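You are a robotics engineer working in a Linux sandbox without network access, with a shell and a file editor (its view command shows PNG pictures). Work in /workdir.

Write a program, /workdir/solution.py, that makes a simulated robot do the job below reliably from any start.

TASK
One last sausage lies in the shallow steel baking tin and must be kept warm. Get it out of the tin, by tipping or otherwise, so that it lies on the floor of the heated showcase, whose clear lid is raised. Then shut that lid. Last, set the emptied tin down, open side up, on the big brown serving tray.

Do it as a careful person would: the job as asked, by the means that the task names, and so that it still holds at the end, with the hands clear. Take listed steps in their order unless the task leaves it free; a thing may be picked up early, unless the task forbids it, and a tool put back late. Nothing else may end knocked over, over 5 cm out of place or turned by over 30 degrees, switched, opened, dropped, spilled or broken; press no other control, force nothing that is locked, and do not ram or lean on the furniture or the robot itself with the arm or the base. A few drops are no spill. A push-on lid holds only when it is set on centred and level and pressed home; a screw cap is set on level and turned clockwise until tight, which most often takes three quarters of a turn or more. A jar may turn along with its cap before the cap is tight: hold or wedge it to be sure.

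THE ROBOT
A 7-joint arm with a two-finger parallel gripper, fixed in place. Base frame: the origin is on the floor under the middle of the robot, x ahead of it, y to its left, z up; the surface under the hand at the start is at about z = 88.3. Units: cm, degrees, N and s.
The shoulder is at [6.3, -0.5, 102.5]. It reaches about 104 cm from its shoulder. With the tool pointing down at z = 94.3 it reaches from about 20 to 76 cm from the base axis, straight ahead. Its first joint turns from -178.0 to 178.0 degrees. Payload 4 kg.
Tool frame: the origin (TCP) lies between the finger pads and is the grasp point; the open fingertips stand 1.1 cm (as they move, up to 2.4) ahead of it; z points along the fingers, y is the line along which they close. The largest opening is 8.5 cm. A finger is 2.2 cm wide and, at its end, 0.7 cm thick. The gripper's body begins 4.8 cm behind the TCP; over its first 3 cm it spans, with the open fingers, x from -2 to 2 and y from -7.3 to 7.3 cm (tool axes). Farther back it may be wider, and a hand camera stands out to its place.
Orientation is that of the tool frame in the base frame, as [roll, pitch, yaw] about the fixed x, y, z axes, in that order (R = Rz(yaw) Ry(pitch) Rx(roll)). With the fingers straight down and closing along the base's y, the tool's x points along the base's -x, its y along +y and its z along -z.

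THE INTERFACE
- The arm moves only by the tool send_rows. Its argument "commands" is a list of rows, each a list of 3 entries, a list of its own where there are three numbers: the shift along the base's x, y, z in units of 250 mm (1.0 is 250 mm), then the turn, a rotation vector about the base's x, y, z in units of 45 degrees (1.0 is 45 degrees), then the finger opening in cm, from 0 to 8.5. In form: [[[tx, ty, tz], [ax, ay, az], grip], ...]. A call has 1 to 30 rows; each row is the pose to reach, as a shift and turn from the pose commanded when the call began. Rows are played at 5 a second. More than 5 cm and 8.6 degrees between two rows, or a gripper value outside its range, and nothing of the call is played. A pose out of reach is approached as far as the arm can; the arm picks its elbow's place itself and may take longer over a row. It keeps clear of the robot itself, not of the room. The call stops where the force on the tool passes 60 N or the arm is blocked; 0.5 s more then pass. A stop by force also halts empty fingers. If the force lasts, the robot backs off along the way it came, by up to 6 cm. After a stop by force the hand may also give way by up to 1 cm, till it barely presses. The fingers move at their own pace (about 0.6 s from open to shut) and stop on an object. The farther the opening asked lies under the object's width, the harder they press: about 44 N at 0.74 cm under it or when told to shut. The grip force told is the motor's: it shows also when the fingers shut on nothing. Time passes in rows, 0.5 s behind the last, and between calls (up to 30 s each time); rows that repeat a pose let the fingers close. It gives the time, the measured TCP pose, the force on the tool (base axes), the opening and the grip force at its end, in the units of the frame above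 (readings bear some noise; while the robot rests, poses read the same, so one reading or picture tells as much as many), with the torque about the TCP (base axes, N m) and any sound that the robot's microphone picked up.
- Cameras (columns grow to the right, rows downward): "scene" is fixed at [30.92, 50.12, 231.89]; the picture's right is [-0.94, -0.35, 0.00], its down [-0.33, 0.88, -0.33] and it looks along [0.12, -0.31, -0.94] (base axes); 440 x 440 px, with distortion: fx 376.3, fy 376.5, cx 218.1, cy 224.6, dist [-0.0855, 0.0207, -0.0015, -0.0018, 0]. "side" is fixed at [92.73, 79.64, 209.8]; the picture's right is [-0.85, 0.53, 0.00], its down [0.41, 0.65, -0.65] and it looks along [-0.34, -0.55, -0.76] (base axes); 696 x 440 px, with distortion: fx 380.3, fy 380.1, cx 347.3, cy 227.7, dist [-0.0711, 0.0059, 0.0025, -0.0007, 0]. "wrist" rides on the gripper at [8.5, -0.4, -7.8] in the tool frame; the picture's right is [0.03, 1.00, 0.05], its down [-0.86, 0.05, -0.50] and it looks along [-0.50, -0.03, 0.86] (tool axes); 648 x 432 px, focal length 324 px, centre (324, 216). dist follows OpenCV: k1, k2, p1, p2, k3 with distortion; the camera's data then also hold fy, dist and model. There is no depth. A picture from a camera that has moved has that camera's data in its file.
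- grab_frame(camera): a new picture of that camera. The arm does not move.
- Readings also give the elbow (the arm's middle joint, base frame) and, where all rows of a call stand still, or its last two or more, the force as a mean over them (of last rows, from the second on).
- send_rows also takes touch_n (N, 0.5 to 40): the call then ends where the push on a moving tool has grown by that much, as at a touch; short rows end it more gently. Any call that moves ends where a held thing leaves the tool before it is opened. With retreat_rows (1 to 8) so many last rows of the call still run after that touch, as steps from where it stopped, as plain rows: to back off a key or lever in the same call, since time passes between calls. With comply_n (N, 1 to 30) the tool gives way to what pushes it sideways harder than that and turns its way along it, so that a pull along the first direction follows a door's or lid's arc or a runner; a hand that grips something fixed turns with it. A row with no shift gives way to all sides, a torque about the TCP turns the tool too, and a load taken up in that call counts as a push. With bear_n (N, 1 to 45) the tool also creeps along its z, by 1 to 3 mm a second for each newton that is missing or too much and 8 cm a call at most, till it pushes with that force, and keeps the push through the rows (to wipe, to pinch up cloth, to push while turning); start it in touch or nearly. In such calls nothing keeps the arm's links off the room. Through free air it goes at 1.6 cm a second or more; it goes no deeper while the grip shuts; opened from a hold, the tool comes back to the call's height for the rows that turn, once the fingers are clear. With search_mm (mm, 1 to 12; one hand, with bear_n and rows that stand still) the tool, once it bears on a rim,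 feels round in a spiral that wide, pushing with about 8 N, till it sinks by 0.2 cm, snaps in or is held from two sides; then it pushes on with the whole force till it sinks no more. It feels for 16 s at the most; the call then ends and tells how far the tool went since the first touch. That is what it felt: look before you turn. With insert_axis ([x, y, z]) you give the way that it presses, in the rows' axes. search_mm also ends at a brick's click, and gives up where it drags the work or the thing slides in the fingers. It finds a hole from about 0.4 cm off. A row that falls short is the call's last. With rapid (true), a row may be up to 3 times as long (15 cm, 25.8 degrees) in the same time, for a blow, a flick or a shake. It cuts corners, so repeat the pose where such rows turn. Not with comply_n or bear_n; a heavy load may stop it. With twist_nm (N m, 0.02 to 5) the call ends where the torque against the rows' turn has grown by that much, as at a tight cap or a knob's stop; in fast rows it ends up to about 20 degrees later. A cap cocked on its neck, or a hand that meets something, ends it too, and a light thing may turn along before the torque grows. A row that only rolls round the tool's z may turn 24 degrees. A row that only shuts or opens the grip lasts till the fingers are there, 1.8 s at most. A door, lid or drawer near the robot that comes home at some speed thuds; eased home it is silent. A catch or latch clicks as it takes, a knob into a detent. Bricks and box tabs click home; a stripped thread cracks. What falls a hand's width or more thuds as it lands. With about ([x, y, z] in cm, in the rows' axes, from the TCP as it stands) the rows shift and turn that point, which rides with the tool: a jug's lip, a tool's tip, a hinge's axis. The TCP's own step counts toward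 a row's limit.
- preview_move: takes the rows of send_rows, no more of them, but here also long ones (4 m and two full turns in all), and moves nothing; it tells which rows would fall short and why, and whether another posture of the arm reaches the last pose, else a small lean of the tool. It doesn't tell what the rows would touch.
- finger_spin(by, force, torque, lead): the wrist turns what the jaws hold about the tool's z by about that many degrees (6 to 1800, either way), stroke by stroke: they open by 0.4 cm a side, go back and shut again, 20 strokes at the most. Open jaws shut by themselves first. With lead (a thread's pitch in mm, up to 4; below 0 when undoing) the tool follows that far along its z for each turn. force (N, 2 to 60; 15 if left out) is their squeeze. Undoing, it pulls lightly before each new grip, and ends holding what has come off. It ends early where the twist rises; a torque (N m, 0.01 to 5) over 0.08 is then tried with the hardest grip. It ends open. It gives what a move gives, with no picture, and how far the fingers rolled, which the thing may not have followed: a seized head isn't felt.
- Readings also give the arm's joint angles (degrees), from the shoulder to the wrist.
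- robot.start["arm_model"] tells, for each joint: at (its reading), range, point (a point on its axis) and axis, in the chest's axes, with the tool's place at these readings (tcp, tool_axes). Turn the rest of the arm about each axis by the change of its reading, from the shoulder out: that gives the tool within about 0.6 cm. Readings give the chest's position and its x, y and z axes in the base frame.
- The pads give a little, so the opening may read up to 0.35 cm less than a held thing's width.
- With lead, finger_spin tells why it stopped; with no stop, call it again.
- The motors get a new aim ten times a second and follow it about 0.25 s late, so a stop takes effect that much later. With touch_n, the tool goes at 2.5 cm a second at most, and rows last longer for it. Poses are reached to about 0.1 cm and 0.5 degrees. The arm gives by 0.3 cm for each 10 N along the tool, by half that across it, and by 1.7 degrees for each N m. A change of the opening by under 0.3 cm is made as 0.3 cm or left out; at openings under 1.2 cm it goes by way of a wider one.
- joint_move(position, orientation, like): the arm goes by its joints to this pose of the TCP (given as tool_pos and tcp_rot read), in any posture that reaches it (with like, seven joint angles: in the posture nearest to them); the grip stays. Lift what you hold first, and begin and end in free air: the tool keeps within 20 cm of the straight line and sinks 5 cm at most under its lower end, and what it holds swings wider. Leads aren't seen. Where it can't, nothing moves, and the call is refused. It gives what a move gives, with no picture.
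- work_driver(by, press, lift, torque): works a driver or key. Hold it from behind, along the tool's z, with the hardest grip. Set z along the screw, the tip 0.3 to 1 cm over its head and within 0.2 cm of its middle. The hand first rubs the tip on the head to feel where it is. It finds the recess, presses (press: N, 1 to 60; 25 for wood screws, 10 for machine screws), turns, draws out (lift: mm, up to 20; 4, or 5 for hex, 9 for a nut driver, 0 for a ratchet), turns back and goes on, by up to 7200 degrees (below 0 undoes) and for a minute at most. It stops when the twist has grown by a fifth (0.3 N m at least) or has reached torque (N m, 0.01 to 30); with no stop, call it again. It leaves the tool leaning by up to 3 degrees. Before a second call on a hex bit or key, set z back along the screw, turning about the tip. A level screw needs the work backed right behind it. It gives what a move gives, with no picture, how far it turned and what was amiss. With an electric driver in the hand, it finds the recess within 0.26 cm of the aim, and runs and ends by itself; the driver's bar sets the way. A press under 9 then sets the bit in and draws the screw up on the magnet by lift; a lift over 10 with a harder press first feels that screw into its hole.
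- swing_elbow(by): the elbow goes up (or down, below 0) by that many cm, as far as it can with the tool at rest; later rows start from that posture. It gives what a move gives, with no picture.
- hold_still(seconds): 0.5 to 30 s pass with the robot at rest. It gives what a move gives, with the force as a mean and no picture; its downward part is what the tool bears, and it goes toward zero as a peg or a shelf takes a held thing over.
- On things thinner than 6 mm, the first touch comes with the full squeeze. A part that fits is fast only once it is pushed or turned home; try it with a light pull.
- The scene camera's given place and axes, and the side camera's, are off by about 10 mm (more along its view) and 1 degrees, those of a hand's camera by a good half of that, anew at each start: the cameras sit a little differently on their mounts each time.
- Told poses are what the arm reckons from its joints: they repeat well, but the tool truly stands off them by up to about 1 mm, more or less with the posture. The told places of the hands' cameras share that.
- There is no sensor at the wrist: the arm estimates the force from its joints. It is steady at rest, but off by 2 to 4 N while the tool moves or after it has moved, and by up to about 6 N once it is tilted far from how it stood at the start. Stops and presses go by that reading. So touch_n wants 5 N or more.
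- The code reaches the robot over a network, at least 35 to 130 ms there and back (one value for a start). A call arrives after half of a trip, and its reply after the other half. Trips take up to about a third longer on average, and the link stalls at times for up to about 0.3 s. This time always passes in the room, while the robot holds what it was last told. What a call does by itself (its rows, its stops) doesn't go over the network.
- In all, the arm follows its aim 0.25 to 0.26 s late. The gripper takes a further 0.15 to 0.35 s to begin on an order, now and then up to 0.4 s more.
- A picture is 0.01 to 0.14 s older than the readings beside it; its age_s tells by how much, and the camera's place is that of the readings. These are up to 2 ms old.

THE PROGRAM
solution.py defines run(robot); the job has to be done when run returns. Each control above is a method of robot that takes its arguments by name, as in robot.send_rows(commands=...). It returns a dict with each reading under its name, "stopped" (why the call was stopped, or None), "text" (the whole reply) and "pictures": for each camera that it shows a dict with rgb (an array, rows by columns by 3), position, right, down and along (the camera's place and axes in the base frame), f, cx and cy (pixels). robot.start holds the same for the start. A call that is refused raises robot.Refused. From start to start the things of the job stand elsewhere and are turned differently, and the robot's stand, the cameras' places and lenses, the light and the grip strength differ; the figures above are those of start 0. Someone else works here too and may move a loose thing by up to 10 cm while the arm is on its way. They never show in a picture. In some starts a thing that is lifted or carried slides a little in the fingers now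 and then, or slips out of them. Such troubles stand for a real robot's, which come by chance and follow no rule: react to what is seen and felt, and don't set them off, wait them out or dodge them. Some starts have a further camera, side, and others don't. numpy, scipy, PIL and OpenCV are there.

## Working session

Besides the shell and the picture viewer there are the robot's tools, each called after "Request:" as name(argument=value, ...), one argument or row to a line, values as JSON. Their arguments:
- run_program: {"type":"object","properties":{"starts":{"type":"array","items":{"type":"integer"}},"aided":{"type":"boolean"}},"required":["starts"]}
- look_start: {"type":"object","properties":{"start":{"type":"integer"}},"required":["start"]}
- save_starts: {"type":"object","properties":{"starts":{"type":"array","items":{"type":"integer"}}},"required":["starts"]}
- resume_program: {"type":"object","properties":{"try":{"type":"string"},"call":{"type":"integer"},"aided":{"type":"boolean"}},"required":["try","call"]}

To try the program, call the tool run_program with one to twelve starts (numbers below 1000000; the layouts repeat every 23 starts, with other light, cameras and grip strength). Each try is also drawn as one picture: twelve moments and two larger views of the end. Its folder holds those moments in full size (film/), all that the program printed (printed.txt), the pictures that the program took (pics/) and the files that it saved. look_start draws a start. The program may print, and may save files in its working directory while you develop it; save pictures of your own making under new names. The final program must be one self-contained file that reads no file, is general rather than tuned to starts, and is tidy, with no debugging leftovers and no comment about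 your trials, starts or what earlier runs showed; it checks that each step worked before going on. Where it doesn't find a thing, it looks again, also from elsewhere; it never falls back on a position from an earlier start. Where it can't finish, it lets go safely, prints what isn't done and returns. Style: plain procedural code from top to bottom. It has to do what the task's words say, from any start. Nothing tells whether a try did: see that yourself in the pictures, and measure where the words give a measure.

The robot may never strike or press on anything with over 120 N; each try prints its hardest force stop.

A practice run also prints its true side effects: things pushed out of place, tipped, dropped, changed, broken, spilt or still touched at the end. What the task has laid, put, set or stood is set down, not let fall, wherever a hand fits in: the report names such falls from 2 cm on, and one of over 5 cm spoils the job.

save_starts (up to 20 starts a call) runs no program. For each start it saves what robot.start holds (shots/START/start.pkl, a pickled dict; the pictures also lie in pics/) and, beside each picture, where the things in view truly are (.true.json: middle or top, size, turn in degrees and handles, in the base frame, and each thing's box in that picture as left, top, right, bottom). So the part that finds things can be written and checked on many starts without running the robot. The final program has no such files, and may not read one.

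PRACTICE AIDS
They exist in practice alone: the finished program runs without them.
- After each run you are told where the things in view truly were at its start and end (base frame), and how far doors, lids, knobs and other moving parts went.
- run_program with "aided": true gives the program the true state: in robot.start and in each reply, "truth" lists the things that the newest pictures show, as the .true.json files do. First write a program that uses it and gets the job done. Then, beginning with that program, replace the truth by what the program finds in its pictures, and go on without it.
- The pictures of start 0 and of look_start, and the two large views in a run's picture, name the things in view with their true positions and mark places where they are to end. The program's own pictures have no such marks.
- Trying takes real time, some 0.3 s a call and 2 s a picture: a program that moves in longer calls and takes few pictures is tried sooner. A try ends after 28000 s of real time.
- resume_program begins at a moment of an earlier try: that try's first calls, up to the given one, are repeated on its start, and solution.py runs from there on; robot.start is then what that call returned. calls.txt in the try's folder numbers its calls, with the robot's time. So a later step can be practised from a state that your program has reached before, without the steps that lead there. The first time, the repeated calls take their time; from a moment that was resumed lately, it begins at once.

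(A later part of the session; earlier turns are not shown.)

```bash
cd /workdir/dev; cat src/4_steps.py | head -420
```

```text
# ---------------------------------------------------------------- looking round

def change_posture(job, pose):
    """Raise the elbow and unwind the wrist, going by the joints to the pose or else to a leaning one near it."""
    direction = bearing(job, pose[0])
    plain = np.array([direction, -13, 0, 93, 0, 100, 0])
    for p, R in (pose, (around(job, direction, 30, 45), hand(direction, 60))) * 2:
        if abs(plain - job.joints).max() < 12:
            return
        angles = Rotation.from_matrix(R).as_euler("xyz", degrees=True)
        with suppress(job.robot.Refused):
            reply = job.robot.joint_move(position=p.tolist(), orientation=angles.tolist(), like=plain.tolist())
            if not note(job, reply):
                return


def straighten_arm(job):
    """Go to a resting pose near the robot and take up the plain posture there."""
    rest = around(job, job.case[5] + 25, 21, 29.5), hand(job.case[5] + 25, 0)
    try:
        travel(job, rest)
    except Setback:
        change_posture(job, raised((job.p, job.R), 6))
        travel(job, rest)
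    change_posture(job, rest)


def draw_back(job):
    """Bring the hand near the robot and unwind it, so that its camera faces outward."""
    first = course_of(job, [(job.p, job.R)])[0]
    rest = around(job, 0, 21, 29.5)
    unwound = 360 * round((first[5] - job.joints[6]) / 360)
    go(job, np.array([first, [*rest[:2], *first[2:]], [*rest, 0, 0, unwound]]), 4)
    change_posture(job, (rest, hand(0, 0)))


def look_out(job, direction, radius, height, lean, roll=0.0, aside=0.0):
    """A picture from near the robot in that direction."""
    move(job, (around(job, direction, radius, height), hand(direction + aside, lean, roll)), step=4)
    return snapshot(job)


def look_at(job, point, distance):
    """A picture of a point from as nearly above it as the arm and the showcase allow."""
    options = []
    for aside, lean, farther in product((0, -25, 25, -50, 50), (5, 15, 30, 45, 60, 75), (0, 6, 14)):
        R = hand(bearing(job, point) + aside, lean)
        pose = (point - R @ (CAMERA_PLACE + (distance + farther) * CAMERA_ALONG), R)
        drawback = abs(lean - 22) / 15 + abs(aside) / 40 + farther / 8
        options.append(SimpleNamespace(poses=[pose], drawback=drawback))
    view = roomiest(job, options, hand_balls(8.5), 2)
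    if view is None:
        return snapshot(job)
    travel(job, view.poses[0])
    set_fingers(job, 8.5, rows=1)
    return snapshot(job)


def spots_to_search(job, likely):
    """The likely place first, then places all over the counter and the showcase's floor."""
    low = -FLOOR_HEIGHT
    others = to_base(job.case, [(-35, 35, low), (-35, 5, low), (-5, 12, 0), (-32, 62, low),
                                (-5, 60, low), (-35, -22, low), (-5, -12, 0)])
    return list(others) if likely is None else [likely, *sorted(others, key=lambda p: np.linalg.norm(p - likely))]


def survey(job):
    """Find the showcase, its lid, the tray and the bowl, and calibrate the hand camera on the way."""
    def facing_robot(fits):
        distance = np.linalg.norm(fits[:, :2] - job.shoulder[:2], axis=1)
        return (distance < 105) & (distance * np.cos(np.radians(bearing(job, fits[:, :3]) - fits[:, 5])) > 50)

    def in_reach(fits):
        return np.linalg.norm(fits[:, :2] - job.shoulder[:2], axis=1) < 108

    job.case, job.mount = None, np.zeros(6)
    if job.setbacks:
        fixed = [name for name in job.robot.start["pictures"] if name != "wrist"]
        pictures = [job.robot.grab_frame(camera=name)["pictures"][name] for name in fixed]
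        pictures += [look_out(job, direction, 23, 40, 70) for direction in (30, -15, -60)]
    else:
        pictures = [picture for name, picture in job.robot.start["pictures"].items() if name != "wrist"]
    rough, _ = search(CASE_WHOLE, pictures, [50, 0, job.counter + FLOOR_HEIGHT, 0, 0, 0, 1],
                      [55, 100, 1, 0, 0, 75, 0], facing_robot, 150000)

    ahead = bearing(job, rough[:3])
    left = min(ahead + 90, 78)
    move(job, (around(job, (bearing(job, job.p) + left) / 2, 24, 34), hand((ahead + left) / 2, 25)), step=4)
    pictures = [look_out(job, direction, 25, 38.5, 55) for direction in np.linspace(left, ahead, 3)]
    pictures += [look_out(job, ahead, 27, 30.5, 45, roll, aside) for roll, aside in ((-80, -10), (80, -25))]
    pictures.append(look_out(job, ahead, 26, 44.5, 85))
    rough, _ = search(CASE_SHARP, pictures[1:], rough, [8, 8, 2.5, 0, 0, 6, 0])
    case, mount = fit_case_and_mount(pictures[1:], rough)
    pictures = [remounted(picture, mount) for picture in pictures]
    if agreement(CASE_SHARP, pictures[1:], case[None], 0.1)[0] < 0.45:
        raise Setback("the showcase is not in sight")
    job.case, job.mount, job.counter = case, mount, case[2] - FLOOR_HEIGHT

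    everywhere = [50, 0, job.counter, 0, 0, 0, 1.03]
    job.tray, _ = search(TRAY, pictures[:3], everywhere, [65, 110, 0, 0, 0, 95, 0.12], in_reach, 100000)
    bowl, score = search(BOWL, pictures[:3], everywhere, [55, 90, 0, 0, 0, 0, 0.08], in_reach)
    job.bowl = bowl[:3] if score > 0.35 else None
    sausages = [sausage for picture in pictures[:3] if (sausage := sausage_in(job, picture))]
    if sausages:
        job.sausage_spot = job.tin_spot = min(sausages, key=lambda sausage: sausage.oddness).middle
    look_at_lid(job, 13, LID_RAISED)


# ---------------------------------------------------------------- carrying

def holding(job):
    return job.held is not None and job.squeeze > 1 and job.gap > 0.15


def in_tool(pose, balls):
    return np.column_stack([(balls[:, :3] - pose[0]) @ pose[1], balls[:, 3]])


def take(job, middle, balls):
    """Note that the fingers hold a thing with that middle, filled by those balls (base frame)."""
    job.set_down = False
    job.held = SimpleNamespace(trail=[], middle=(middle - job.p) @ job.R, balls=in_tool((job.p, job.R), balls))


def release(job):
    set_fingers(job, min(8.5, job.gap + 1.4))
    job.held = None


def let_go(job):
    """Put what the hand still holds back where it came from, and get the fingers clear."""
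    with suppress(Setback, job.robot.Refused):
        if holding(job) and job.held.trail:
            move(job, *job.held.trail[::-1], step=1.5)
    with suppress(job.robot.Refused):
        if holding(job):
            feel(job, (job.counter - job.p[2]) * UP, step=0.5)
        release(job)
        if job.case is not None:
            feel(job, -3.5 * job.R[:, 2], force=12, step=0.5)


# ---------------------------------------------------------------- the sausage

def find_sausage(job):
    for spot in spots_to_search(job, job.sausage_spot):
        if sausage := sausage_in(job, look_at(job, spot, 27)):
            job.sausage_spot = sausage.middle
            return sausage
    raise Setback("the sausage is not in sight")


def sausage_hold(job, sausage):
    """The best way to take the sausage across its middle, or None."""
    options = []
    for end, lean, along, sway in product((0, 180), range(-10, 45, 5), (0, -2, 2), (0, -15, 15)):
        R = hand(sausage.heading + end, lean, 0, sway)
        tip = sausage.middle + turn(z=sausage.heading) @ [along, 0, -1.1 + 0.02 * (abs(lean) + 2 * abs(sway))]
        pose = backed((tip, R), fingertip(4))
        options.append(SimpleNamespace(pose=pose, lean=lean, sway=sway, poses=[raised(pose, 1.5), raised(pose, 6)],
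                                       drawback=abs(lean - 15) / 12 + abs(along) / 2 + abs(sway) / 8))
    return roomiest(job, options, hand_balls(4.5), 0.7)


def close_gently(job, width):
    """Close in small stages until the pads press just enough. Each stage starts from wider open."""
    for opening in np.arange(width + 0.5, 0.55 * width, -0.11):
        stage = [[[0, 0, 0], [0, 0, 0], float(value)] for value in (opening + 0.5, opening, opening, opening)]
        job.opening = opening
        note(job, job.robot.send_rows(commands=stage))
        if job.squeeze > 3:
            return
    raise Setback("the fingers closed beside the sausage")


def pick_sausage(job, sausage):
    """Take the sausage as it lies at the last moment. Gives the hold used."""
    for _ in range(5):
        hold = sausage_hold(job, sausage)
        if hold is None:
            raise Setback("the hand cannot get at the sausage")
        job.opening = 5.5
        travel(job, raised(hold.pose, 6))
        before, sausage = sausage, sausage_in(job, snapshot(job))
        if sausage is None:
            sausage = find_sausage(job)
        elif np.linalg.norm(sausage.middle - before.middle) < 1 and abs(wrap(2 * (sausage.heading - before.heading))) < 12:
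            break
    else:
        raise Setback("the sausage does not lie still")
    job.sausage_spot = sausage.middle
    pose = (hold.pose[0] + sausage.middle - before.middle, hold.pose[1])
    job.opening = sausage.width + (RANDOM.uniform(1, 3) if job.setbacks else 2.3)
    move(job, raised(pose, 4.5))
    if not feel(job, -6 * UP, step=0.4) or job.p[2] > pose[0][2] + 1.6:
        raise Setback("the fingers did not get down beside the sausage")
    move(job, raised((job.p, pose[1]), 0.3))
    close_gently(job, sausage.width)
    line = np.outer([-4, 0, 4], turn(z=sausage.heading)[:, 0]) + sausage.middle
    take(job, sausage.middle, np.column_stack([line, [1.4] * 3]))
    return hold


def lay_sausage(job, hold):
    """Carry the held sausage in under the raised lid and lay it on the showcase's floor."""
    options = []
    for x, y, heading, more in product((-3, -6, -9, -11), range(-10, 21, 5), range(-45, 46, 15), (0, 10)):
        lean = hold.lean + more
        tip = to_base(job.case, (x, y, 0.3 + 0.02 * (abs(lean) + 2 * abs(hold.sway))))
        pose = backed((tip, hand(job.case[5] + heading, lean, 0, hold.sway)), fingertip(2))
        drawback = abs(x + 6) / 6 + abs(y - 10) / 30 + abs(heading) / 60 + more / 8
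        options.append(SimpleNamespace(pose=pose, poses=[raised(pose, 3.5)], drawback=drawback))
    place = roomiest(job, options, hand_balls(4), 1)
    if place is None:
        raise Setback("the showcase's floor is out of reach")
    try:
        move(job, raised((job.p, job.R), 4.5), step=1.5)
        if holding(job):
            travel(job, place.poses[0], job.held.balls, step=2.5)
        if not holding(job):
            raise Setback("the sausage slipped out")
        if not feel(job, -5 * UP, step=0.25) or job.p[2] > place.pose[0][2] + 1.8:
            raise Setback("the sausage did not come down on the floor")
    finally:
        job.sausage_spot = surface_under(job, job.p + job.R @ job.held.middle)
    job.set_down = holding(job)
    release(job)
    move(job, place.poses[0])


def put_sausage_in(job):
    straighten_arm(job)
    sausage = find_sausage(job)
    if sausage.inside and (job.set_down or job.setbacks > 3 or sausage_hold(job, sausage) is None):
        return
    lay_sausage(job, pick_sausage(job, sausage))
    if not find_sausage(job).inside:
        raise Setback("the sausage is not in the showcase")


# ---------------------------------------------------------------- the lid

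def handle_way(job):
    """Poses that keep the handle between the fingers all the way down from where the lid stands."""
    angles = np.linspace(job.lid, 0, 13)
    bars = [to_base(lid_fit(job, angle), HANDLE) for angle in angles]
    options = []
    for roll, aside, first, last in product((90, -90), range(-40, 21, 10), (100, 90, 80, 70, 60), (70, 60, 50, 40)):
        leans = np.interp(angles, [0, max(job.lid, 40)], [last, first])
        poses = [backed((bar, hand(job.case[5], lean, roll, aside)), 0.7) for bar, lean in zip(bars, leans)]
        options.append(SimpleNamespace(
            arc=poses, poses=[backed(poses[0], 13), *poses, backed(poses[-1], 7)],
            drawback=abs(aside) / 20 + abs(first - 72) / 20 + abs(last - 65) / 15 + (roll < 0) / 2))
    balls = hand_balls(3.4)
    way = roomiest(job, options, balls[balls[:, 3] > 2], 0.5, np.r_[job.lid, angles, 0])
    if way is None:
        raise Setback("the lid's handle is out of reach")
    return way.arc


def look_at_lid(job, distance, lowest, earlier=()):
    """Measure the lid's angle, from lowest up, from that far before its handle. Gives the pictures used."""
    job.opening = 3.4
    travel(job, backed(handle_way(job)[0], distance))
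    pictures = [*earlier, snapshot(job)]
    fit, score = search(LID, pictures, lid_fit(job, (81 + lowest) / 2), [0, 0, 0, 0, (81 - lowest) / 2, 0, 0])
    if score < 0.15:
        raise Setback("the lid's handle is not in sight")
    job.lid = max(fit[4], 0)
    return pictures


def shut_lid(job):
    """Lead the lid down by its handle, held loosely, and press it home."""
    straighten_arm(job)
    lowest = -1 if job.setbacks else LID_RAISED
    look_at_lid(job, 7, lowest, look_at_lid(job, 13, lowest))
    arc = handle_way(job)
    round_bar = raised(arc[0], 0.5)
    travel(job, backed(round_bar, 5))
    if feel(job, round_bar[0] - job.p, force=12, step=0.5) and np.linalg.norm(job.p - round_bar[0]) > 0.8:
        raise Setback("the fingers did not get round the handle")
    set_fingers(job, 2.2)
    job.opening = 1.6
    move(job, arc[0])
    move(job, *arc, step=1.2)
    home = unit(to_base(lid_fit(job, -1), HANDLE) - to_base(lid_fit(job, 0), HANDLE))
    across = job.R[:, 1] * np.sign(job.R[:, 1] @ home)
    pressed = feel(job, 2.5 * unit(home + 2 * across), force=min(12 + 8 * job.setbacks, 36), step=0.2)
    move(job, arc[-1])
    set_fingers(job, 3.4)
    move(job, backed(arc[-1], 7))
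    job.lid = 0
    look_at_lid(job, 13, -1, [snapshot(job)])
    if job.lid > 1.5 or not pressed:
        raise Setback("the lid is not quite shut")


# ---------------------------------------------------------------- the tin

def find_tray(job):
    for spot in spots_to_search(job, job.tray[:3]):
        tray, score = search(TRAY, [look_at(job, spot, 48)], [*spot[:2], job.counter, 0, 0, 0, 1.03],
                             [20, 20, 0, 0, 0, 95, 0.12])
        if score > 0.35:
            job.tray = tray
            return
    raise Setback("the serving tray is not in sight")


def find_tin(job):
    """Look for the tin; the bowl's place is brought up to date from the same picture."""
    for spot in spots_to_search(job, job.tin_spot):
        picture = look_at(job, spot, 32)
        bowl, score = search(BOWL, [picture], [*spot[:2], job.counter, 0, 0, 0, 1], [35, 35, 0, 0, 0, 0, 0.08])
        if score > 0.45:
            job.bowl = bowl[:3]
        if (tin := tin_in(job, picture, spot)) is not None:
            job.tin_spot = tin[:3]
            return tin
    raise Setback("the tin is not in sight")


def tin_from_near(job, tin):
    """The tin's fit from close above, once two pictures in a row agree on it."""
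    for distance in (24, 27, 22, 30, 24, 27):
        before, tin = tin, tin_in(job, look_at(job, tin[:3], distance), tin[:3])
        if tin is None:
            tin = find_tin(job)
        if (abs(to_own(tin, before[:3])[:2]) < [0.55, 1]).all():
            job.tin_spot = tin[:3]
            return tin
    raise Setback("the tin does not lie still")


def room_on_tray(job, tin):
    """How far the tin's bottom keeps from the tray's raised border; below 0 it is not within it."""
    bottom = to_base(tin, rounded_rim((TIN_HALF - 0.5) * tin[6], 2.2, 0))
    return -from_rectangle(to_own(job.tray, bottom), (TRAY_HALF - TRAY_BORDER) * job.tray[6]).max()


def from_bowl(job, tins):
    """For fits of the tin, how far it keeps from the bowl as seen from above."""
    if job.bowl is None:
        return np.full(len(tins), np.inf)
    bowl = about_upright(-tins[:, 5]).apply(job.bowl - tins[:, :3])
    return from_rectangle(bowl, TIN_HALF * tins[:, 6:]) - BOWL_RADIUS


def from_case(job, points):
    """How far points lie from the showcase's base, as seen from above."""
    low, high = CASE_BOXES[0]
    return from_rectangle(to_own(job.case, points) - (low + high) / 2, (high - low)[:2] / 2)


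def tippings(job, tin, slides):
    """Fits of the tin as its wall at -x is raised in stages and it is then lifted, for each slide.

    The opposite edge stays just over the surface, which bears it as long as the fingers cannot,
    and makes the slide (x, y, turn). Also gives that edge's ends and middle at each stage.
    """
    half, reach = (TIN_HALF - 0.5) * tin[6]
    shares, lifts = np.array([0, 1 / 3, 2 / 3, 1, 1]), np.array([1.3, 1.3, 1.5, 2, CARRY_HEIGHT])
    x, y, yaw = np.transpose(slides)[..., None] * shares
    low = tin[:3] + np.stack([half + x, y, lifts + 0 * x], -1) @ turn(z=tin[5]).T
    inward = about_upright(tin[5] + yaw.ravel()).apply([1, 0, 0]).reshape(low.shape)
    tilts = np.radians(job.tilt * shares)[:, None]
    fits = np.tile(tin, (*yaw.shape, 1))
    fits[..., :3] = low + half * (np.sin(tilts) * UP - np.cos(tilts) * inward)
    fits[..., 4], fits[..., 5] = job.tilt * shares, tin[5] + yaw
    return fits, low + np.multiply.outer([-reach, 0, reach], np.cross(UP, inward))


def tippings_on_counter(job, tin, upward):
    """Tippings with their drawbacks in which the low edge is only drawn, never pushed, over the counter."""
    slides = np.array(list(product((1.5, 5, 9), (0, -4, 4), (0, -15, 15, -30, 30))))
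    drawbacks = abs(slides) @ [1 / 10, 1 / 8, 1 / 25]
    slides[:, 0] = (slides[:, 0] + 0.25 * abs(slides[:, 2])) * (-1 if upward else 1)
    return [pair for side in (0, 180)
            for pair in zip(tippings(job, tin + [0, 0, 0, 0, 0, side, 0], slides)[0], drawbacks)]


def tippings_on_tray(job, tin):
    """Tippings with their drawbacks that lay the tin within the tray without pushing at its border."""
    outward = turn(z=bearing(job, job.tray[:3]))[:, 0]
    slides = np.array(list(product(range(0, -19, -6), (0, -5, 5), range(-75, 76, 15))))
    found = []
    for end, skew, nearer in product((0, 180), (0, -10, 10), (0, 1.2, 2.4)):
        middle = job.tray[:3] + TRAY_FLOOR * UP - nearer * outward
        place = np.array([*middle, 0, 0, job.tray[5] + end + skew, tin[6]])
        if (room := room_on_tray(job, place)) > 0.9:
            fits, low_edge = tippings(job, place, slides)
            out = from_rectangle(to_own(job.tray, low_edge), (TRAY_HALF - TRAY_BORDER) * job.tray[6])
            out = np.maximum(0, out + 0.5)
            good = (np.diff(out) >= 0).all((0, 2)) & (out[1, :, -1] == 0)
            drawbacks = abs(slides) @ [1 / 15, 1 / 15, 1 / 30] + out.max((0, 2)) / 4 - room / 2.5
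            found += zip(fits[good], drawbacks[good])
    return found


def resting_places(job, tin):
    """Some free fits on the counter where the tin can rest for a change of grip."""
    front = np.clip(to_own(job.case, tin[:3])[0] - 1.5, -38, -35)
    spots = to_base(job.case, RANDOM.uniform((front, 5, -FLOOR_HEIGHT), (-10, 60, -FLOOR_HEIGHT), (4000, 3)))
    fits = np.array([[*spot, 0, 0, RANDOM.uniform(0, 180), tin[6]] for spot in spots])
    rims = placed(TIN, fits)[:, :3].reshape(len(fits), -1, 3)
    from_tray = from_rectangle(to_own(job.tray, rims), TRAY_HALF * job.tray[6])
    return fits[(np.minimum(from_case(job, rims), from_tray).min(1) > 2) & (from_bowl(job, fits) > 2.5)][:50]


def pinch(fits, lean, roll, sway):
    """For fits of the tin, poses that pinch the middle of its wall at -x, right down to the foot."""
    tip = np.array([0.62 - TIN_HALF[0] * fits[0, 6], 0, 0.2 + 1.1 * abs(np.sin(np.radians(sway)))])
    p, R = backed((tip, hand(0, lean, roll, sway)), fingertip(0))
    turns = Rotation.from_euler("xyz", fits[:, 3:6], degrees=True).as_matrix()
    return list(zip(fits[:, :3] + turns @ p, turns @ R))


def best_tippings(job, candidates, grips):
    """For each grip (roll, sway) that can do one of the tippings, the best of them."""
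```

```bash
cd /workdir/dev; sed -n 418,610p src/4_steps.py; cat src/9_debug.py; cat mk.sh
```

```text
def best_tippings(job, candidates, grips):
    """For each grip (roll, sway) that can do one of the tippings, the best of them."""
    candidates = [(fits, drawback) for fits, drawback in candidates if tin_keeps_clear(job, fits)]
    best = {}
    for grip in grips if candidates else ():
        stages = np.array([fits for fits, _ in candidates])
        later, options = pinch(np.vstack(stages[:, 1:]), TIN_WALL_LEAN, *grip), []
        for lean in (TIN_WALL_LEAN, 10):
            for k, first in enumerate(pinch(stages[:, 0], lean, *grip)):
                options.append(SimpleNamespace(
                    fits=stages[k], poses=[raised(first, 3), first, *later[4 * k:4 * k + 4]],
                    drawback=candidates[k][1] + (TIN_WALL_LEAN - lean) / 20 + (grip[1] / 60) ** 2))
        if option := roomiest(job, options, hand_balls(2.4), 0.5):
            best[grip] = option
    return best


def tin_keeps_clear(job, fits):
    """Whether the tin keeps off the showcase and the bowl through the fits, or at least gets no nearer."""
    rims = placed(TIN, fits)[:, :3].reshape(len(fits), -1, 3)
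    gaps = from_case(job, rims)
    if job.bowl is not None:
        gaps = np.minimum(gaps, from_cylinder(rims, job.bowl, BOWL_RADIUS, job.counter + BOWL_HEIGHT + 2))
    return gaps.min() >= min(1.3, gaps[0].min())


def legs(lifts, landings):
    """Pairs of a lift and a landing with the same grip, the best first."""
    pairs = [SimpleNamespace(up=lifts[grip], down=landings[grip],
                             drawback=lifts[grip].drawback + landings[grip].drawback)
             for grip in lifts if grip in landings]
    return sorted(pairs, key=lambda leg: leg.drawback)


def tin_way(job, leg):
    """A course that carries the tilted tin low over the counter, and how far it passes from the bowl.

    It is sought on a grid of the tin's place along the showcase's axes and of its turn.
    """
    def at(cells):
        x, y, yaw = ((cells - first) * spacing).T
        shift, turned = np.column_stack([x, y, 0 * x]) @ axes.T, about_upright(yaw)
        tcp = start[:3] + shift + turned.apply(ends[0, :3] - start[:3])
        return (start + np.column_stack([shift, np.outer(yaw, [0, 0, 1, 0])]),
                np.column_stack([tcp, turned.apply(ends[0, 3:])[:, :2], ends[0, 5] + yaw]))

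    start, axes = leg.up.fits[-1], turn(z=job.case[5])
    ends = course_of(job, [leg.up.poses[-1], leg.down.poses[-1]])
    span = np.array([*((leg.down.fits[-1] - start)[:3] @ axes)[:2], ends[1, 5] - ends[0, 5]])
    spacing, margin = np.array([2, 2, 9]), np.array([6, 6, 9])
    count = np.round(span / spacing).astype(int)
    first, shape = margin + np.maximum(0, -count), 2 * margin + abs(count) + 1
    fits, course = at(np.indices(shape).reshape(3, -1).T)
    balls = np.vstack([hand_balls(0.5), in_tool(leg.up.poses[-1], tin_balls(start))])
    lack = np.concatenate([shortfall(job, ends, part, balls, 3, 1.5) for part in np.array_split(course, 30)])
    over_edge = min(-37, to_own(job.case, start[:3])[0]) - to_own(job.case, fits[:, :3])[:, 0]
    costs = (5 * lack ** 2 + 1000 * np.maximum(0, lack - 0.8) + np.maximum(0, over_edge) ** 2
             + 0.5 * np.maximum(0, 1.5 - from_bowl(job, fits)) ** 2)
    chain = cheapest_chain(costs.reshape(shape), first, first + count)
    fits, course = at(gaussian_filter1d(chain.astype(float), 1, axis=0))
    course = np.vstack([ends[0], course[1:-1], ends[1]])
    if not passable(job, course, balls):
        raise Setback("found no free way for the tin")
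    return course, from_bowl(job, fits).min()


def best_leg(job, candidates):
    """Of the most promising legs, the best one that the arm can follow from where it is, or None."""
    best = None
    for leg in sorted(candidates, key=lambda leg: leg.drawback)[:10]:
        if best is None or leg.drawback < best.drawback - 0.5:
            with suppress(Setback):
                leg.way, beside_bowl = tin_way(job, leg)
                up, down = course_of(job, leg.up.poses), course_of(job, leg.down.poses[::-1])
                leg.approach = free_way(job, leg.up.poses[0], hand_balls(job.gap))
                awkward = strain(job, np.vstack([leg.approach, up, leg.way, down]))
                leg.drawback += 0.6 * max(0, -1 - beside_bowl) + 2 * awkward
                if awkward < 1 and (best is None or leg.drawback < best.drawback):
                    best = leg
    return best


def next_leg(job, tin, rests):
    """The leg that brings the tin to the tray or, where one grip will not do, to a place for another."""
    lifts = best_tippings(job, tippings_on_counter(job, tin, True), GRIPS)
    landings = best_tippings(job, tippings_on_tray(job, tin), GRIPS)
    direct = best_leg(job, legs(lifts, landings))
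    if direct and direct.drawback < 8 + 10 * rests:
        return direct
    detours = []
    for place in resting_places(job, tin):
        for onward in legs(best_tippings(job, tippings_on_counter(job, place, True), landings), landings)[:1]:
            for leg in legs(lifts, best_tippings(job, tippings_on_counter(job, place, False), lifts))[:1]:
                leg.drawback += onward.drawback
                detours.append(leg)
    return min(filter(None, (direct, best_leg(job, detours))), key=lambda leg: leg.drawback, default=None)


def tin_plan(job, tin, rests):
    """The next leg. The weaker the grip, the steeper the tin is to hang, as far as the arm can do that."""
    safe = np.degrees(np.arccos(np.clip(job.strength / (TIN_LEVEL_GRIP * tin[6] ** 2), 0.56, 0.9)))
    for job.tilt in np.arange(safe, 12, -8):
        if leg := next_leg(job, tin, rests):
            return leg
    raise Setback("no grip on the tin reaches the tray")


def pick_tin(job, tin, rests):
    """Pinch the tin's wall where it is at the last moment. Gives the leg to go from there."""
    for _ in range(3):
        tin = tin_from_near(job, tin)
        leg = tin_plan(job, tin, rests)
        job.opening = 2.6
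        go(job, leg.approach, 4)
        if still_there(TIN_SEEN, snapshot(job), tin):
            break
    for step, narrower in ((0.4, 1.25), (0.2, 0)):
        if not feel(job, (leg.up.poses[1][0][2] - 2.6 - job.p[2]) * UP, step=step):
            raise Setback("the fingers found nothing under the tin's wall")
        set_fingers(job, narrower, rows=6)
    take(job, tin[:3], tin_balls(tin))
    if not holding(job) or job.gap > 1:
        raise Setback("the fingers missed the tin's wall")
    return leg


def set_tin_down(job, leg):
    """Tip the held tin up, carry it hanging, and lay it down flat, its low edge first."""
    try:
        move(job, *leg.up.poses[2:], step=1.5)
        if holding(job):
            go(job, leg.way, 2)
        if not holding(job):
            raise Setback("the tin slipped out")
        move(job, *leg.down.poses[4:0:-1], step=1.5)
        feel(job, -2.8 * UP, force=8, step=0.25)
    finally:
        job.tin_spot = surface_under(job, job.p + job.R @ job.held.middle)
    job.set_down = holding(job) and job.p[2] < leg.down.poses[1][0][2]
    release(job)
    move(job, backed((job.p, job.R), 2), leg.down.poses[0], step=1.2)


def put_tin_on_tray(job):
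    if job.strength is None:
        set_fingers(job, 0, rows=7)
        job.strength = job.squeeze
    for rests in range(4):
        if not job.set_down or np.linalg.norm(job.tin_spot - job.tray[:3]) > 6:
            straighten_arm(job)
        find_tray(job)
        tin = find_tin(job)
        if room_on_tray(job, tin) > 0 and (job.set_down or job.setbacks > 3):
            return
        set_tin_down(job, pick_tin(job, tin, rests))
    raise Setback("the tin is not within the tray")


# ---------------------------------------------------------------- the job

def attempt(job, step):
    """Do a step, anew after each setback. Tells whether it worked in the end."""
    job.set_down = False
    for job.setbacks in range(7):
        try:
            step(job)
            return True
        except (Setback, job.robot.Refused) as setback:
            print(f"{step.__name__}: {setback}")
            let_go(job)
    return False


def run(robot):
    arm, chest = robot.start["arm_model"], np.array(robot.start["chest position"])
    job = SimpleNamespace(
        robot=robot, arm=arm, chest=chest, shoulder=chest + [*arm["point"][0][:2], 0],
        opening=8.5, strength=None, mount=np.zeros(6), counter=COUNTER_ABOUT, setbacks=0, held=None,
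        case=None, lid=55, tray=None, bowl=None, sausage_spot=None, tin_spot=None, set_down=False)
    note(job, robot.start)
    tasks = [(put_sausage_in, "laying the sausage in the showcase"), (shut_lid, "shutting the lid"),
             (put_tin_on_tray, "setting the tin on the serving tray")]
    if attempt(job, draw_back) and attempt(job, survey):
        while tasks and attempt(job, tasks[0][0]):
            tasks.pop(0)
        attempt(job, straighten_arm)
    print("Not done: " + ", ".join(name for _, name in tasks) + "." if tasks else "The job is done.")


import time as _time
np.set_printoptions(precision=2, suppress=True, linewidth=200)
_T = {}
_LOG = []
_last = {}
def _log(*a):
    with open("log.txt", "a") as f:
        print("t%.0f" % _last.get("clock", 0), *a, file=f)
def _wrap(name, after):
    inner = globals()[name]
    def outer(*a, **k):
        t = _time.time()
        try:
            r = inner(*a, **k)
        except Exception as e:
            _log(name, "RAISED", repr(e)[:150]); raise
        s = after(r, *a, **k)
        if s is not None: _log(name, s, "(%.0fs)" % (_time.time() - t))
        return r
    outer.__name__ = name
    globals()[name] = outer
def _truth(r):
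    for o in r.get("truth") or []: _T[o["name"]] = o
def _t(n):
    o = _T.get(n)
    if not o: return ""
    return " TRUE %s" % o["now"] if "now" in o else " TRUE %s yaw %s tilt %s" % (o["centre"], o["yaw"], o["tilt"])
def _note(r, job, reply):
    _last.update(reply); _truth(reply)
    for l in reply["text"].split("\n"):
        if "sound" in l or "hear" in l: _log("SOUND", l)
def _state(job):
    return "p %s gap %.2f %.1fN F %s q %s" % (job.p, job.gap, job.squeeze, _last["wrist_force"], np.round(job.joints).astype(int))
_wrap("note", _note)
_names = {id(CASE_WHOLE): "case", id(CASE_SHARP): "case2", id(LID): "showcase lid", id(TIN): "baking tray", id(TRAY): "serving tray", id(BOWL): "bowl"}
_wrap("search", lambda r, o, *a, **k: "%s %s %.2f%s" % (_names.get(id(o)), r[0], r[1], _t(_names.get(id(o)))))
_wrap("fit_case_and_mount", lambda r, *a: "%s %s %s" % (*r, _T.get("heated showcase floor", {}).get("top", "")))
_wrap("sausage_in", lambda r, *a: r and "%s w%.2f h%.0f o%.2f %s%s" % (r.middle, r.width, r.heading, r.oddness, r.inside, _t("sausage")))
_wrap("follow", lambda r, job, c, *a, **k: "%s -> %s | %s | %s" % (k or "", c[-1].round(1), _state(job), (r or "")[:60]))
_wrap("set_fingers", lambda r, job, o, *a, **k: "%.2f %s" % (o, _state(job)) if o < 8 else None)
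_wrap("close_gently", lambda r, job, o: _state(job))
def _grip(t):
    return min(product((20, 10), (90, -90), range(-50, 51, 10)), key=lambda g: abs(pinch(t.fits, *g)[0][1] - t.poses[0][1]).sum())
_wrap("tin_way", lambda r, job, plan: setattr(plan, "beside", r[1]))
_wrap("tin_plan", lambda r, job, tin, n: "N %.0f tilt %.0f grip %s %s bowl %.1f d %.1f room %.1f %s" % (job.strength, job.tilt, _grip(r.up), _grip(r.down)[0], r.beside, r.drawback, room_on_tray(job, r.down.fits[0]), r.down.fits[0]))
_wrap("still_there", lambda r, *a: r)
_PICS = []
def _snap(r, job):
    import pickle
    _PICS.append(dict({k: v for k, v in r.items() if k not in ("rgb", "hidden")}, tool=(job.p, job.R, job.gap), truth=dict(_T),
                      job={k: v for k, v in vars(job).items() if k != "robot"}))
    pickle.dump(_PICS, open("snaps.pkl", "wb"))
    return len(_PICS)
_wrap("snapshot", _snap)
for _n in ("survey", "put_sausage_in", "shut_lid", "put_tin_on_tray"): _wrap(_n, lambda r, job: "==== DONE")
_run = run
class _Robot:
    def __init__(s, r): s.r = r
    def __getattr__(s, n): return getattr(s.r, n)
    def grab_frame(s, **k):
        r = s.r.grab_frame(**k); _truth(r); return r
def run(robot):
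    _run(_Robot(robot))
#!/bin/sh
cd /workdir/dev/src
if [ "$1" = final ]; then cat 1_head.py 2_vision.py 3_motion.py 4_steps.py > /workdir/solution.py
else cat 1_head.py 2_vision.py 3_motion.py 4_steps.py 9_debug.py $1 > /workdir/solution.py; fi
python3 -m pyflakes /workdir/solution.py 2>/dev/null; python3 -c "import ast;ast.parse(open('/workdir/solution.py').read())"; wc -l /workdir/solution.py
```

```bash
cd /workdir/dev; cat src/2_vision.py; cat p8.py; cat g1.py; cat ed.py; cat src/x4.py src/x5.py
```

```text
# ---------------------------------------------------------------- pictures

def camera_axes(picture):
    return np.array([picture["right"], picture["down"], picture["along"]], float).T


def remounted(picture, error):
    """The picture with its camera shifted and turned by error, in the camera's own axes."""
    axes = camera_axes(picture)
    right, down, along = (axes @ turn(*error[3:])).T
    return dict(picture, position=picture["position"] + axes @ error[:3], right=right, down=down, along=along)


def project(picture, points):
    """Pixels and depths of points."""
    x, y, depth = ((points - picture["position"]) @ camera_axes(picture)).T
    x, y = x / np.maximum(depth, 1), y / np.maximum(depth, 1)
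    if picture.get("dist") is not None:
        k1, k2, p1, p2, k3 = picture["dist"]
        r = np.minimum(x * x + y * y, 2)
        gain = 1 + r * (k1 + r * (k2 + r * k3))
        x, y = (x * gain + 2 * p1 * x * y + p2 * (r + 2 * x * x),
                y * gain + 2 * p2 * x * y + p1 * (r + 2 * y * y))
    fx, fy = picture["f"], picture.get("fy") or picture["f"]
    return np.stack([picture["cx"] + fx * x, picture["cy"] + fy * y], -1), depth


def rays(picture, columns, rows):
    """Lines of sight of the hand camera's pixels."""
    x, y = (columns - picture["cx"]) / picture["f"], (rows - picture["cy"]) / picture["f"]
    return unit(np.stack([x, y, np.ones_like(x)], -1) @ camera_axes(picture).T)


def in_view(picture, pixels, depth):
    height, width = picture["rgb"].shape[:2]
    seen = (depth > 3) & (pixels > 2).all(1) & (pixels < [width - 3, height - 3]).all(1)
    if "hidden" in picture:
        columns, rows = np.where(seen, pixels.T, 0).astype(int)
        seen &= ~picture["hidden"][rows, columns]
    return seen


def hidden_by(picture, pose, balls):
    """Mask of the pixels that balls, given in tool axes, cover."""
    height, width = picture["rgb"].shape[:2]
    rows, columns = np.mgrid[0:height:3, 0:width:3]
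    centres = balls[:, :3] @ pose[1].T + pose[0] - picture["position"]
    ahead = np.maximum(rays(picture, columns, rows) @ centres.T, 0)
    covered = ((centres ** 2).sum(1) - ahead ** 2 < (balls[:, 3] + 0.5) ** 2).any(-1)
    return cv2.resize(covered.astype(np.uint8), (width, height)) > 0


def snapshot(job):
    """A picture of the hand camera, corrected for its mount, with the fingers masked."""
    picture = remounted(job.robot.grab_frame(camera="wrist")["pictures"]["wrist"], job.mount)
    picture["hidden"] = hidden_by(picture, (job.p, job.R), finger_balls(job.gap))
    return picture


def placed(outline, fits):
    """The outline's rows in the base frame, for one fit after the other."""
    fits = np.atleast_2d(fits)
    back = Rotation.from_euler("xyz", fits[:, 3:6], degrees=True).inv().as_matrix()
    rows = np.tile(outline, (len(fits), 1, 1))
    rows[..., :3] = outline[:, :3] @ back * fits[:, 6, None, None] + fits[:, None, :3]
    rows[..., 3:6] = outline[:, 3:6] @ back
    return rows.reshape(-1, 8)


def drawn(picture, rows):
    """Pixels of placed rows, their normals to the left, and which of them are in view."""
    pixels, depth = project(picture, rows[:, :3])
    along = unit(project(picture, rows[:, :3] + 0.1 * rows[:, 3:6])[0] - pixels)
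    normals = along[:, ::-1] * [1, -1]
    pixels = pixels + normals * (rows[:, 6] * picture["f"] / np.maximum(depth, 1))[:, None]
    return pixels, normals, in_view(picture, pixels, depth)


def edge_maps(picture, reach):
    """How clear an edge lies within reach of each pixel: 16 sided directions, then 8 plain ones."""
    grey = cv2.GaussianBlur(np.log(picture["rgb"].astype(np.float32).mean(2) + 25), (0, 0), 1.0)
    gx, gy = cv2.Sobel(grey, -1, 1, 0) / 8, cv2.Sobel(grey, -1, 0, 1) / 8
    maps = []
    for angle in np.arange(16) * np.pi / 8:
        c, s = np.float32([np.cos(angle), np.sin(angle)])
        strength = np.maximum(0, gx * c + gy * s - 1.5 * abs(gy * c - gx * s)) ** 2
        maps.append(strength / (strength + 0.022 ** 2))
    maps += [np.maximum(maps[k], maps[k + 8]) for k in range(8)]
    disc = cv2.getStructuringElement(cv2.MORPH_ELLIPSE, (2 * reach + 1,) * 2)
    maps = [cv2.GaussianBlur(cv2.dilate(m, disc), (0, 0), 0.5 * reach + 0.3) for m in maps]
    return np.array([m - 0.7 * cv2.blur(m, (8 * reach + 21,) * 2) for m in maps])


def agreement(outline, pictures, fits, slack):
    """For each fit, how well the pictures show the outline to within slack: 0 not at all, 1 fully."""
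    total, count = np.zeros(len(fits)), np.zeros(len(fits))
    for picture in pictures:
        distance = np.linalg.norm(placed(outline, fits[0])[:, :3].mean(0) - picture["position"])
        maps = edge_maps(picture, int(min(12, 0.6 * slack * picture["f"] / distance)))
        for start in range(0, len(fits), 1000):
            part = slice(start, start + 1000)
            rows = placed(outline, fits[part])
            pixels, normals, seen = drawn(picture, rows)
            direction = np.round(np.arctan2(normals[:, 1], normals[:, 0]) * 8 / np.pi).astype(int)
            layer = np.where(rows[:, 7] > 0, direction % 16, 16 + direction % 8)
            u, v = np.where(seen, pixels.T, 0).round().astype(int)
            total[part] += (maps[layer, v, u] * seen).reshape(-1, len(outline)).mean(1)
            count[part] += seen.reshape(-1, len(outline)).mean(1)
    return total / np.maximum(count + 0.2, 1.1)


def search(outline, pictures, middle, span, allowed=None, budget=30000):
    """The best fit within middle +- span, from coarse to fine, and its agreement."""
    middle, span = np.array(middle, float), np.array(span, float)
    size = np.sqrt((outline[:, :3] ** 2).sum(1).mean())
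    step = np.array([1, 1, 1, 57 / size, 57 / size, 57 / size, 1 / size])
    slack = 0.3
    while (cells := np.prod(np.maximum(1, 2 * span / (step * slack)))) > budget:
        slack *= 1.2
    fits = middle + span * RANDOM.uniform(-1, 1, (int(min(budget, 200 + 4 * cells)), 7))
    keep = 300
    while True:
        if allowed:
            fits = fits[allowed(fits)]
        if not len(fits):
            return middle, 0.0
        scores = agreement(outline, pictures, fits, slack)
        fits = fits[np.argsort(-scores)]
        if slack < 0.15:
            return fits[0], scores.max()
        distinct = np.unique(np.round(fits / (1.5 * step * slack)), axis=0, return_index=True)[1]
        fits = fits[np.sort(distinct)][:keep]
        nearby = np.repeat(fits, 15, 0) + 0.45 * step * slack * RANDOM.normal(size=(15 * len(fits), 7))
        fits = np.clip(np.vstack([fits, nearby]), middle - span, middle + span)
        slack, keep = 0.65 * slack, max(40, int(0.6 * keep))


def nearest_edges(picture, rows, reach):
    """For placed sided rows, the strongest edge within reach pixels across each."""
    grey = cv2.GaussianBlur(picture["rgb"].astype(np.float32).mean(2), (0, 0), 0.8)
    pixels, normals, seen = drawn(picture, rows)
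    offsets = np.arange(-reach - 1, reach + 1.01, 0.25)
    line = pixels[:, None] + normals[:, None] * offsets[:, None]
    profile = map_coordinates(grey, [line[..., 1], line[..., 0]], order=1, mode="nearest")
    rise = profile[:, 8:] - profile[:, :-8]
    best = rise.argmax(1)
    seen &= (rise.max(1) > 4) & (best > 0) & (best < rise.shape[1] - 1)
    return pixels + normals * offsets[best + 4, None], normals, seen


def fit_case_and_mount(pictures, case):
    """The showcase's exact fit and the error of the hand camera's mount, from several views."""
    def unpack(x):
        return case + [*x[6:9], 0, 0, x[9], 0], x[:6]

    def views(x):
        fit, error = unpack(x)
        return [(remounted(picture, error), placed(CASE_SHARP, fit)) for picture in pictures]

    def misses(x):
        off = np.concatenate([((drawn(*view)[0] - pixels) * normals).sum(1)[seen]
                              for view, (pixels, normals, seen) in zip(views(x), edges)])
        return np.r_[np.sign(off) * np.sqrt(np.log1p((4 * off / reach) ** 2)), x[:6] / 0.6, x[6:] / 3]

    x = np.zeros(10)
    for reach in (16, 10, 6, 4, 3, 3):
        edges = [nearest_edges(*view, reach) for view in views(x)]
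        x = least_squares(misses, x, max_nfev=15).x
    return unpack(x)


def sausage_in(job, picture):
    """The red patch of a sausage's size and shape in a picture of the hand camera, or None."""
    rgb = cv2.GaussianBlur(picture["rgb"].astype(np.float32), (0, 0), 1.0) + 8
    pale = ~picture["hidden"] & (rgb.min(2) > 0.7 * rgb.max(2)) & (rgb.min(2) > 60)
    if pale.any():
        rgb /= np.median(rgb[pale], axis=0)
    red = (rgb[..., 0] > 0.46 * rgb.sum(2)) & ~picture["hidden"]
    red = cv2.morphologyEx(red.astype(np.uint8), cv2.MORPH_OPEN, np.ones((3, 3), np.uint8))
    count, labels, stats, _ = cv2.connectedComponentsWithStats(red)
    found = []
    for label in 1 + np.flatnonzero(stats[1:, cv2.CC_STAT_AREA] > 60):
        patch = labels == label
        rows, columns = np.nonzero(patch)
        sight = rays(picture, columns, rows)
        if sight[:, 2].max() > -0.3:
            continue
        for inside, surface in ((True, job.case[2]), (False, job.counter + 0.2)):
            points = picture["position"] + sight * ((surface + 1.1 - picture["position"][2]) / sight[:, 2:])
            if in_case(job, points.mean(0)):
                break
        spread, axes = np.linalg.eigh(np.cov(points[:, :2].T))
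        width, length = np.sqrt(12 * spread)
        ring = (cv2.dilate(patch.astype(np.uint8), np.ones((17, 17), np.uint8)) > 0) & ~patch
        on_grey = (rgb[ring][:, 0] < 0.39 * rgb[ring].sum(1)).mean()
        oddness = abs(length - 9.1) / 3.2 + abs(width - 2.1) / 1.4 + 2 * max(0, 0.85 - on_grey)
        if oddness < 1 and np.linalg.norm(points.mean(0) - job.shoulder) < 100:
            found.append(SimpleNamespace(middle=points.mean(0), width=width, inside=inside, oddness=oddness,
                                         heading=np.degrees(np.arctan2(axes[1, 1], axes[0, 1]))))
    return min(found, key=lambda sausage: sausage.oddness, default=None)


def tin_in(job, picture, spot):
    """The tin's fit near the spot, or None. Its floor lies beside the showcase and is never as dark as the tray."""
    grey = cv2.blur(picture["rgb"][..., 1].astype(np.float32), (7, 7))
    dark = grey < 0.26 * np.percentile(grey, 85)
    floor = edge([(-4, -13, 0), (-4, 13, 0), (4, 13, 0), (4, -13, 0)], spacing=7)

    def possible(fits):
        pixels, depth = project(picture, placed(floor, fits)[:, :3])
        seen = in_view(picture, pixels, depth)
        columns, rows = np.where(seen, pixels.T, 0).astype(int)
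        beside = from_case(job, placed(TIN[::3], fits)[:, :3]).reshape(len(fits), -1).min(1) > -1
        return beside & ((seen & dark[rows, columns]).reshape(len(fits), -1).mean(1) < 0.3)

    height = job.counter
    for _ in range(2):
        tin, score = search(TIN_SEEN, [picture], [*spot[:2], height, 0, 0, 0, job.tray[6]],
                            [16, 16, 0, 0, 0, 95, 0.025], possible)
        if height > job.counter or (abs(to_own(job.tray, tin[:3])[:2]) > TRAY_HALF * job.tray[6]).any():
            break
        height += TRAY_FLOOR
    return tin if score > 0.22 else None


def still_there(outline, picture, fit):
    """Whether the picture shows the thing as well at its known place as anywhere round it."""
    here = search(outline, [picture], fit, [0.5, 0.5, 0.3, 0, 0, 1.5, 0])[1]
    return here > max(0.08, 0.85 * search(outline, [picture], fit, [11, 11, 0, 0, 0, 20, 0], budget=8000)[1])


# offline: whole tin phase with a fake robot that follows the min-norm IK
from p4 import *
import snaps as sn, ik
class Fake:
    class Refused(Exception): pass
    def __init__(s,q): s.q=np.array(q,float);s.Q=[];s.gap=8.5
    def reply(s):
        p,R=ik.fk(s.q)[:2];return {'tool_pos':p,'tcp_rot':Rotation.from_matrix(R).as_euler('xyz',degrees=True),'finger_gap':s.gap,'grasp_force':20,'joint angles':s.q}
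    def send_rows(s,commands,**k):
        p,R=ik.fk(s.q)[:2];Q=ik.track(s.q,[(p+25*np.array(c[0]),turn(*45*np.array(c[1]))@R) for c in commands]);s.Q+=list(Q);s.q=Q[-1];s.gap=commands[-1][2];return s.reply()
    def joint_move(s,position,orientation,like):
        s.q=ik.track(like,[(np.array(position),Rotation.from_euler('xyz',orientation,degrees=True).as_matrix())]*3)[-1];return s.reply()
sn.snapshot=lambda job:None
def setup(i):
    job,tin0=mk(i);job.arm=ik.AM;job.chest=np.array([0,0,102.49]);job.held=None;job.opening=8.5
    job.robot=Fake([job.case[5]+25,-13,0,93,0,100,0]);note(job,job.robot.reply());return job,tin0
from p4 import _grip
if __name__=='__main__':
  for i in (range(int(sys.argv[1]),23,2) if len(sys.argv)<5 else map(int,sys.argv[4].split(','))):
    for k in range(int(sys.argv[2])):
        job,tin0=setup(i);job.strength=float(sys.argv[3]);t0=time.time()
        tin=shifted(job,tin0) if k else tin0;l='%d'%i
        for n in range(3):
          try:
            straighten_arm(job);look_at(job,job.tray[:3],48);look_at(job,tin[:3],32);look_at(job,tin[:3],20)
            leg=tin_plan(job,tin,n);job.opening=2.6;job.robot.Q=[]
            l+=' | t%.0f %s%s:%.0f d%.0f'%(job.tilt,'F' if leg.up.fits[0,5]!=tin[5] else '',_grip(leg.up)[1:],leg.beside,leg.drawback)
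            if hasattr(leg,'approach'): go(job,leg.approach,4)
            else: travel(job,raised(leg.up.poses[0],3.7))
            move(job,*leg.up.poses,step=1.5);go(job,leg.way,2);move(job,*leg.down.poses[4:0:-1],step=1.5)
            Q=np.array(job.robot.Q);l+=' %s j6>%.0f'%(abs(Q).max(0)[[0,2,4,6]].astype(int),Q[:,5].min())
            move(job, backed((job.p, job.R), 1),leg.down.poses[0], step=1.2)
            tin=leg.down.fits[0]-[0,0,1.3,0,0,0,0]
            if room_on_tray(job,tin)>0:break
          except Setback as e: l+=' FAIL %s %s'%(e,np.round(job.joints));break
        print(' '.join(l.split()),'%.0fs'%(time.time()-t0),flush=True)
import re,glob,sys
for pat in sys.argv[1:]:
  for f in sorted(glob.glob('/workdir/runs/%s*/log.txt'%pat)):
    out=None;on=False
    for l in open(f):
        l=' '.join(l.split())
        if 'tin_plan' in l and 'RAISED' not in l:
            head=f.split('/')[-2][9:]+' '+l.split()[0]+' '+l.split('tin_plan ')[1].split(' bowl')[0]+' s'+l.split(']')[0].split()[-1]
        if 'set_fingers 0.00' in l and 'head' in dir() and head: out=head+' z%s:'%re.search(r'([\d.]+) ?\] gap',l)[1];head=None
        if out and ('follow' in l or 'set_fingers 0' in l):
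            m=re.search(r'gap (\S+) (\S+)N',l);out+=' %s/%.0f'%(m[1],float(m[2]))
            if 'stopped' in l or 'short' in l or "'touch_n': 8" in l:
                print(out,'SLIP' if 'left the' in l else 'FORCE' if 'passed' in l else 'SHORT' if 'short' in l else '',(re.findall(r'row \d+',l) or [''])[0]);out=None
import re
def sub(f,a,b):
    s=open('/workdir/dev/src/'+f).read();assert s.count(a)==1,(f,a,s.count(a));open('/workdir/dev/src/'+f,'w').write(s.replace(a,b))
def subdef(f,name,b):
    s=open('/workdir/dev/src/'+f).read();m=re.search(r'^def %s\(.*?(?=^def |^# ---|\Z)'%name,s,re.S|re.M);open('/workdir/dev/src/'+f,'w').write(s[:m.start()]+(b.strip('\n')+'\n\n\n' if b else '')+s[m.end():])
H,V,M,S,D='1_head.py','2_vision.py','3_motion.py','4_steps.py','9_debug.py'

def mkjob(robot):
    job = SimpleNamespace(robot=robot, opening=0, mount=np.zeros(6), counter=88.3, setbacks=0, held=None,
        shoulder=np.array([6., 0, 102.5]), case=None, lid=0, tray=None, bowl=None)
    note(job, robot.start); return job
def tell(job, s):
    f = _last["wrist_force"]
    r = job.robot.grab_frame(camera="wrist"); _truth(r)
    print(s, "t%.1f" % _last["clock"], job.p, "gap %.2f %.0fN" % (job.gap, job.squeeze), f, _t("baking tray"), _T["baking tray"]["foot_top_z"])

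def mkjob(robot):
    job = SimpleNamespace(robot=robot, opening=0, mount=np.zeros(6), counter=88.3, setbacks=0, held=None,
        shoulder=np.array([6., 0, 102.5]), case=None, lid=0, tray=None, bowl=None)
    note(job, robot.start); return job
def tell(job, s):
    f = _last["wrist_force"]
    r = job.robot.grab_frame(camera="wrist"); _truth(r)
    print(s, "t%.1f" % _last["clock"], job.p, "gap %.2f %.0fN" % (job.gap, job.squeeze), f, _t("baking tray"), _T["baking tray"]["foot_top_z"])
def run(robot):
    job = mkjob(robot); tell(job, "start")
    t = _T["baking tray"]; c = np.array(t["centre"]); inward = turn(z=t["yaw"] + 90)[:, 0]
    inward *= np.sign(inward @ (c - job.p)); pivot = c + 7.55 * t["size"][0] / 30.7 * inward - 0.6 * UP; axis = np.cross(UP, inward)
    p0, R0 = job.p, job.R; lean = 10 if job.gap > .5 else 0
    def at(a, d, h=1.5, yaw=0):
        R = turn(z=yaw) @ turn(*a * axis)
        return pivot + R @ (p0 - pivot) + h * UP - inward * d, turn(z=yaw) @ turn(*max(0, a - lean) * axis) @ R0
    def do(*poses, step=1.5):
        s = follow(job, course_of(job, [(job.p, job.R), *poses]), step)
        return "ok" if not s else "STOP %s %s" % (s[11:30], job.p)
    def own(s):
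        tell(job, s); print("     in tool", (_T["baking tray"]["centre"] - job.p) @ job.R)
    own(do(at(0, 2.5), *[at(b, 2.5) for b in np.linspace(0, 56, 5)], at(56, 2.5, 6)))
    for a in (56, 56, 56, 50, 50, 44, 44, 38, 38, 32, 26):
        r = do(at(a, 2.5, 6), at(a, -3, 6, -15), at(a, 2.5, 6), at(a, -3, 6, 15), at(a, 2.5, 6), step=2)
        note(job, robot.hold_still(seconds=5)); own("%d %s" % (a, r))
        if job.gap < .1: break
```

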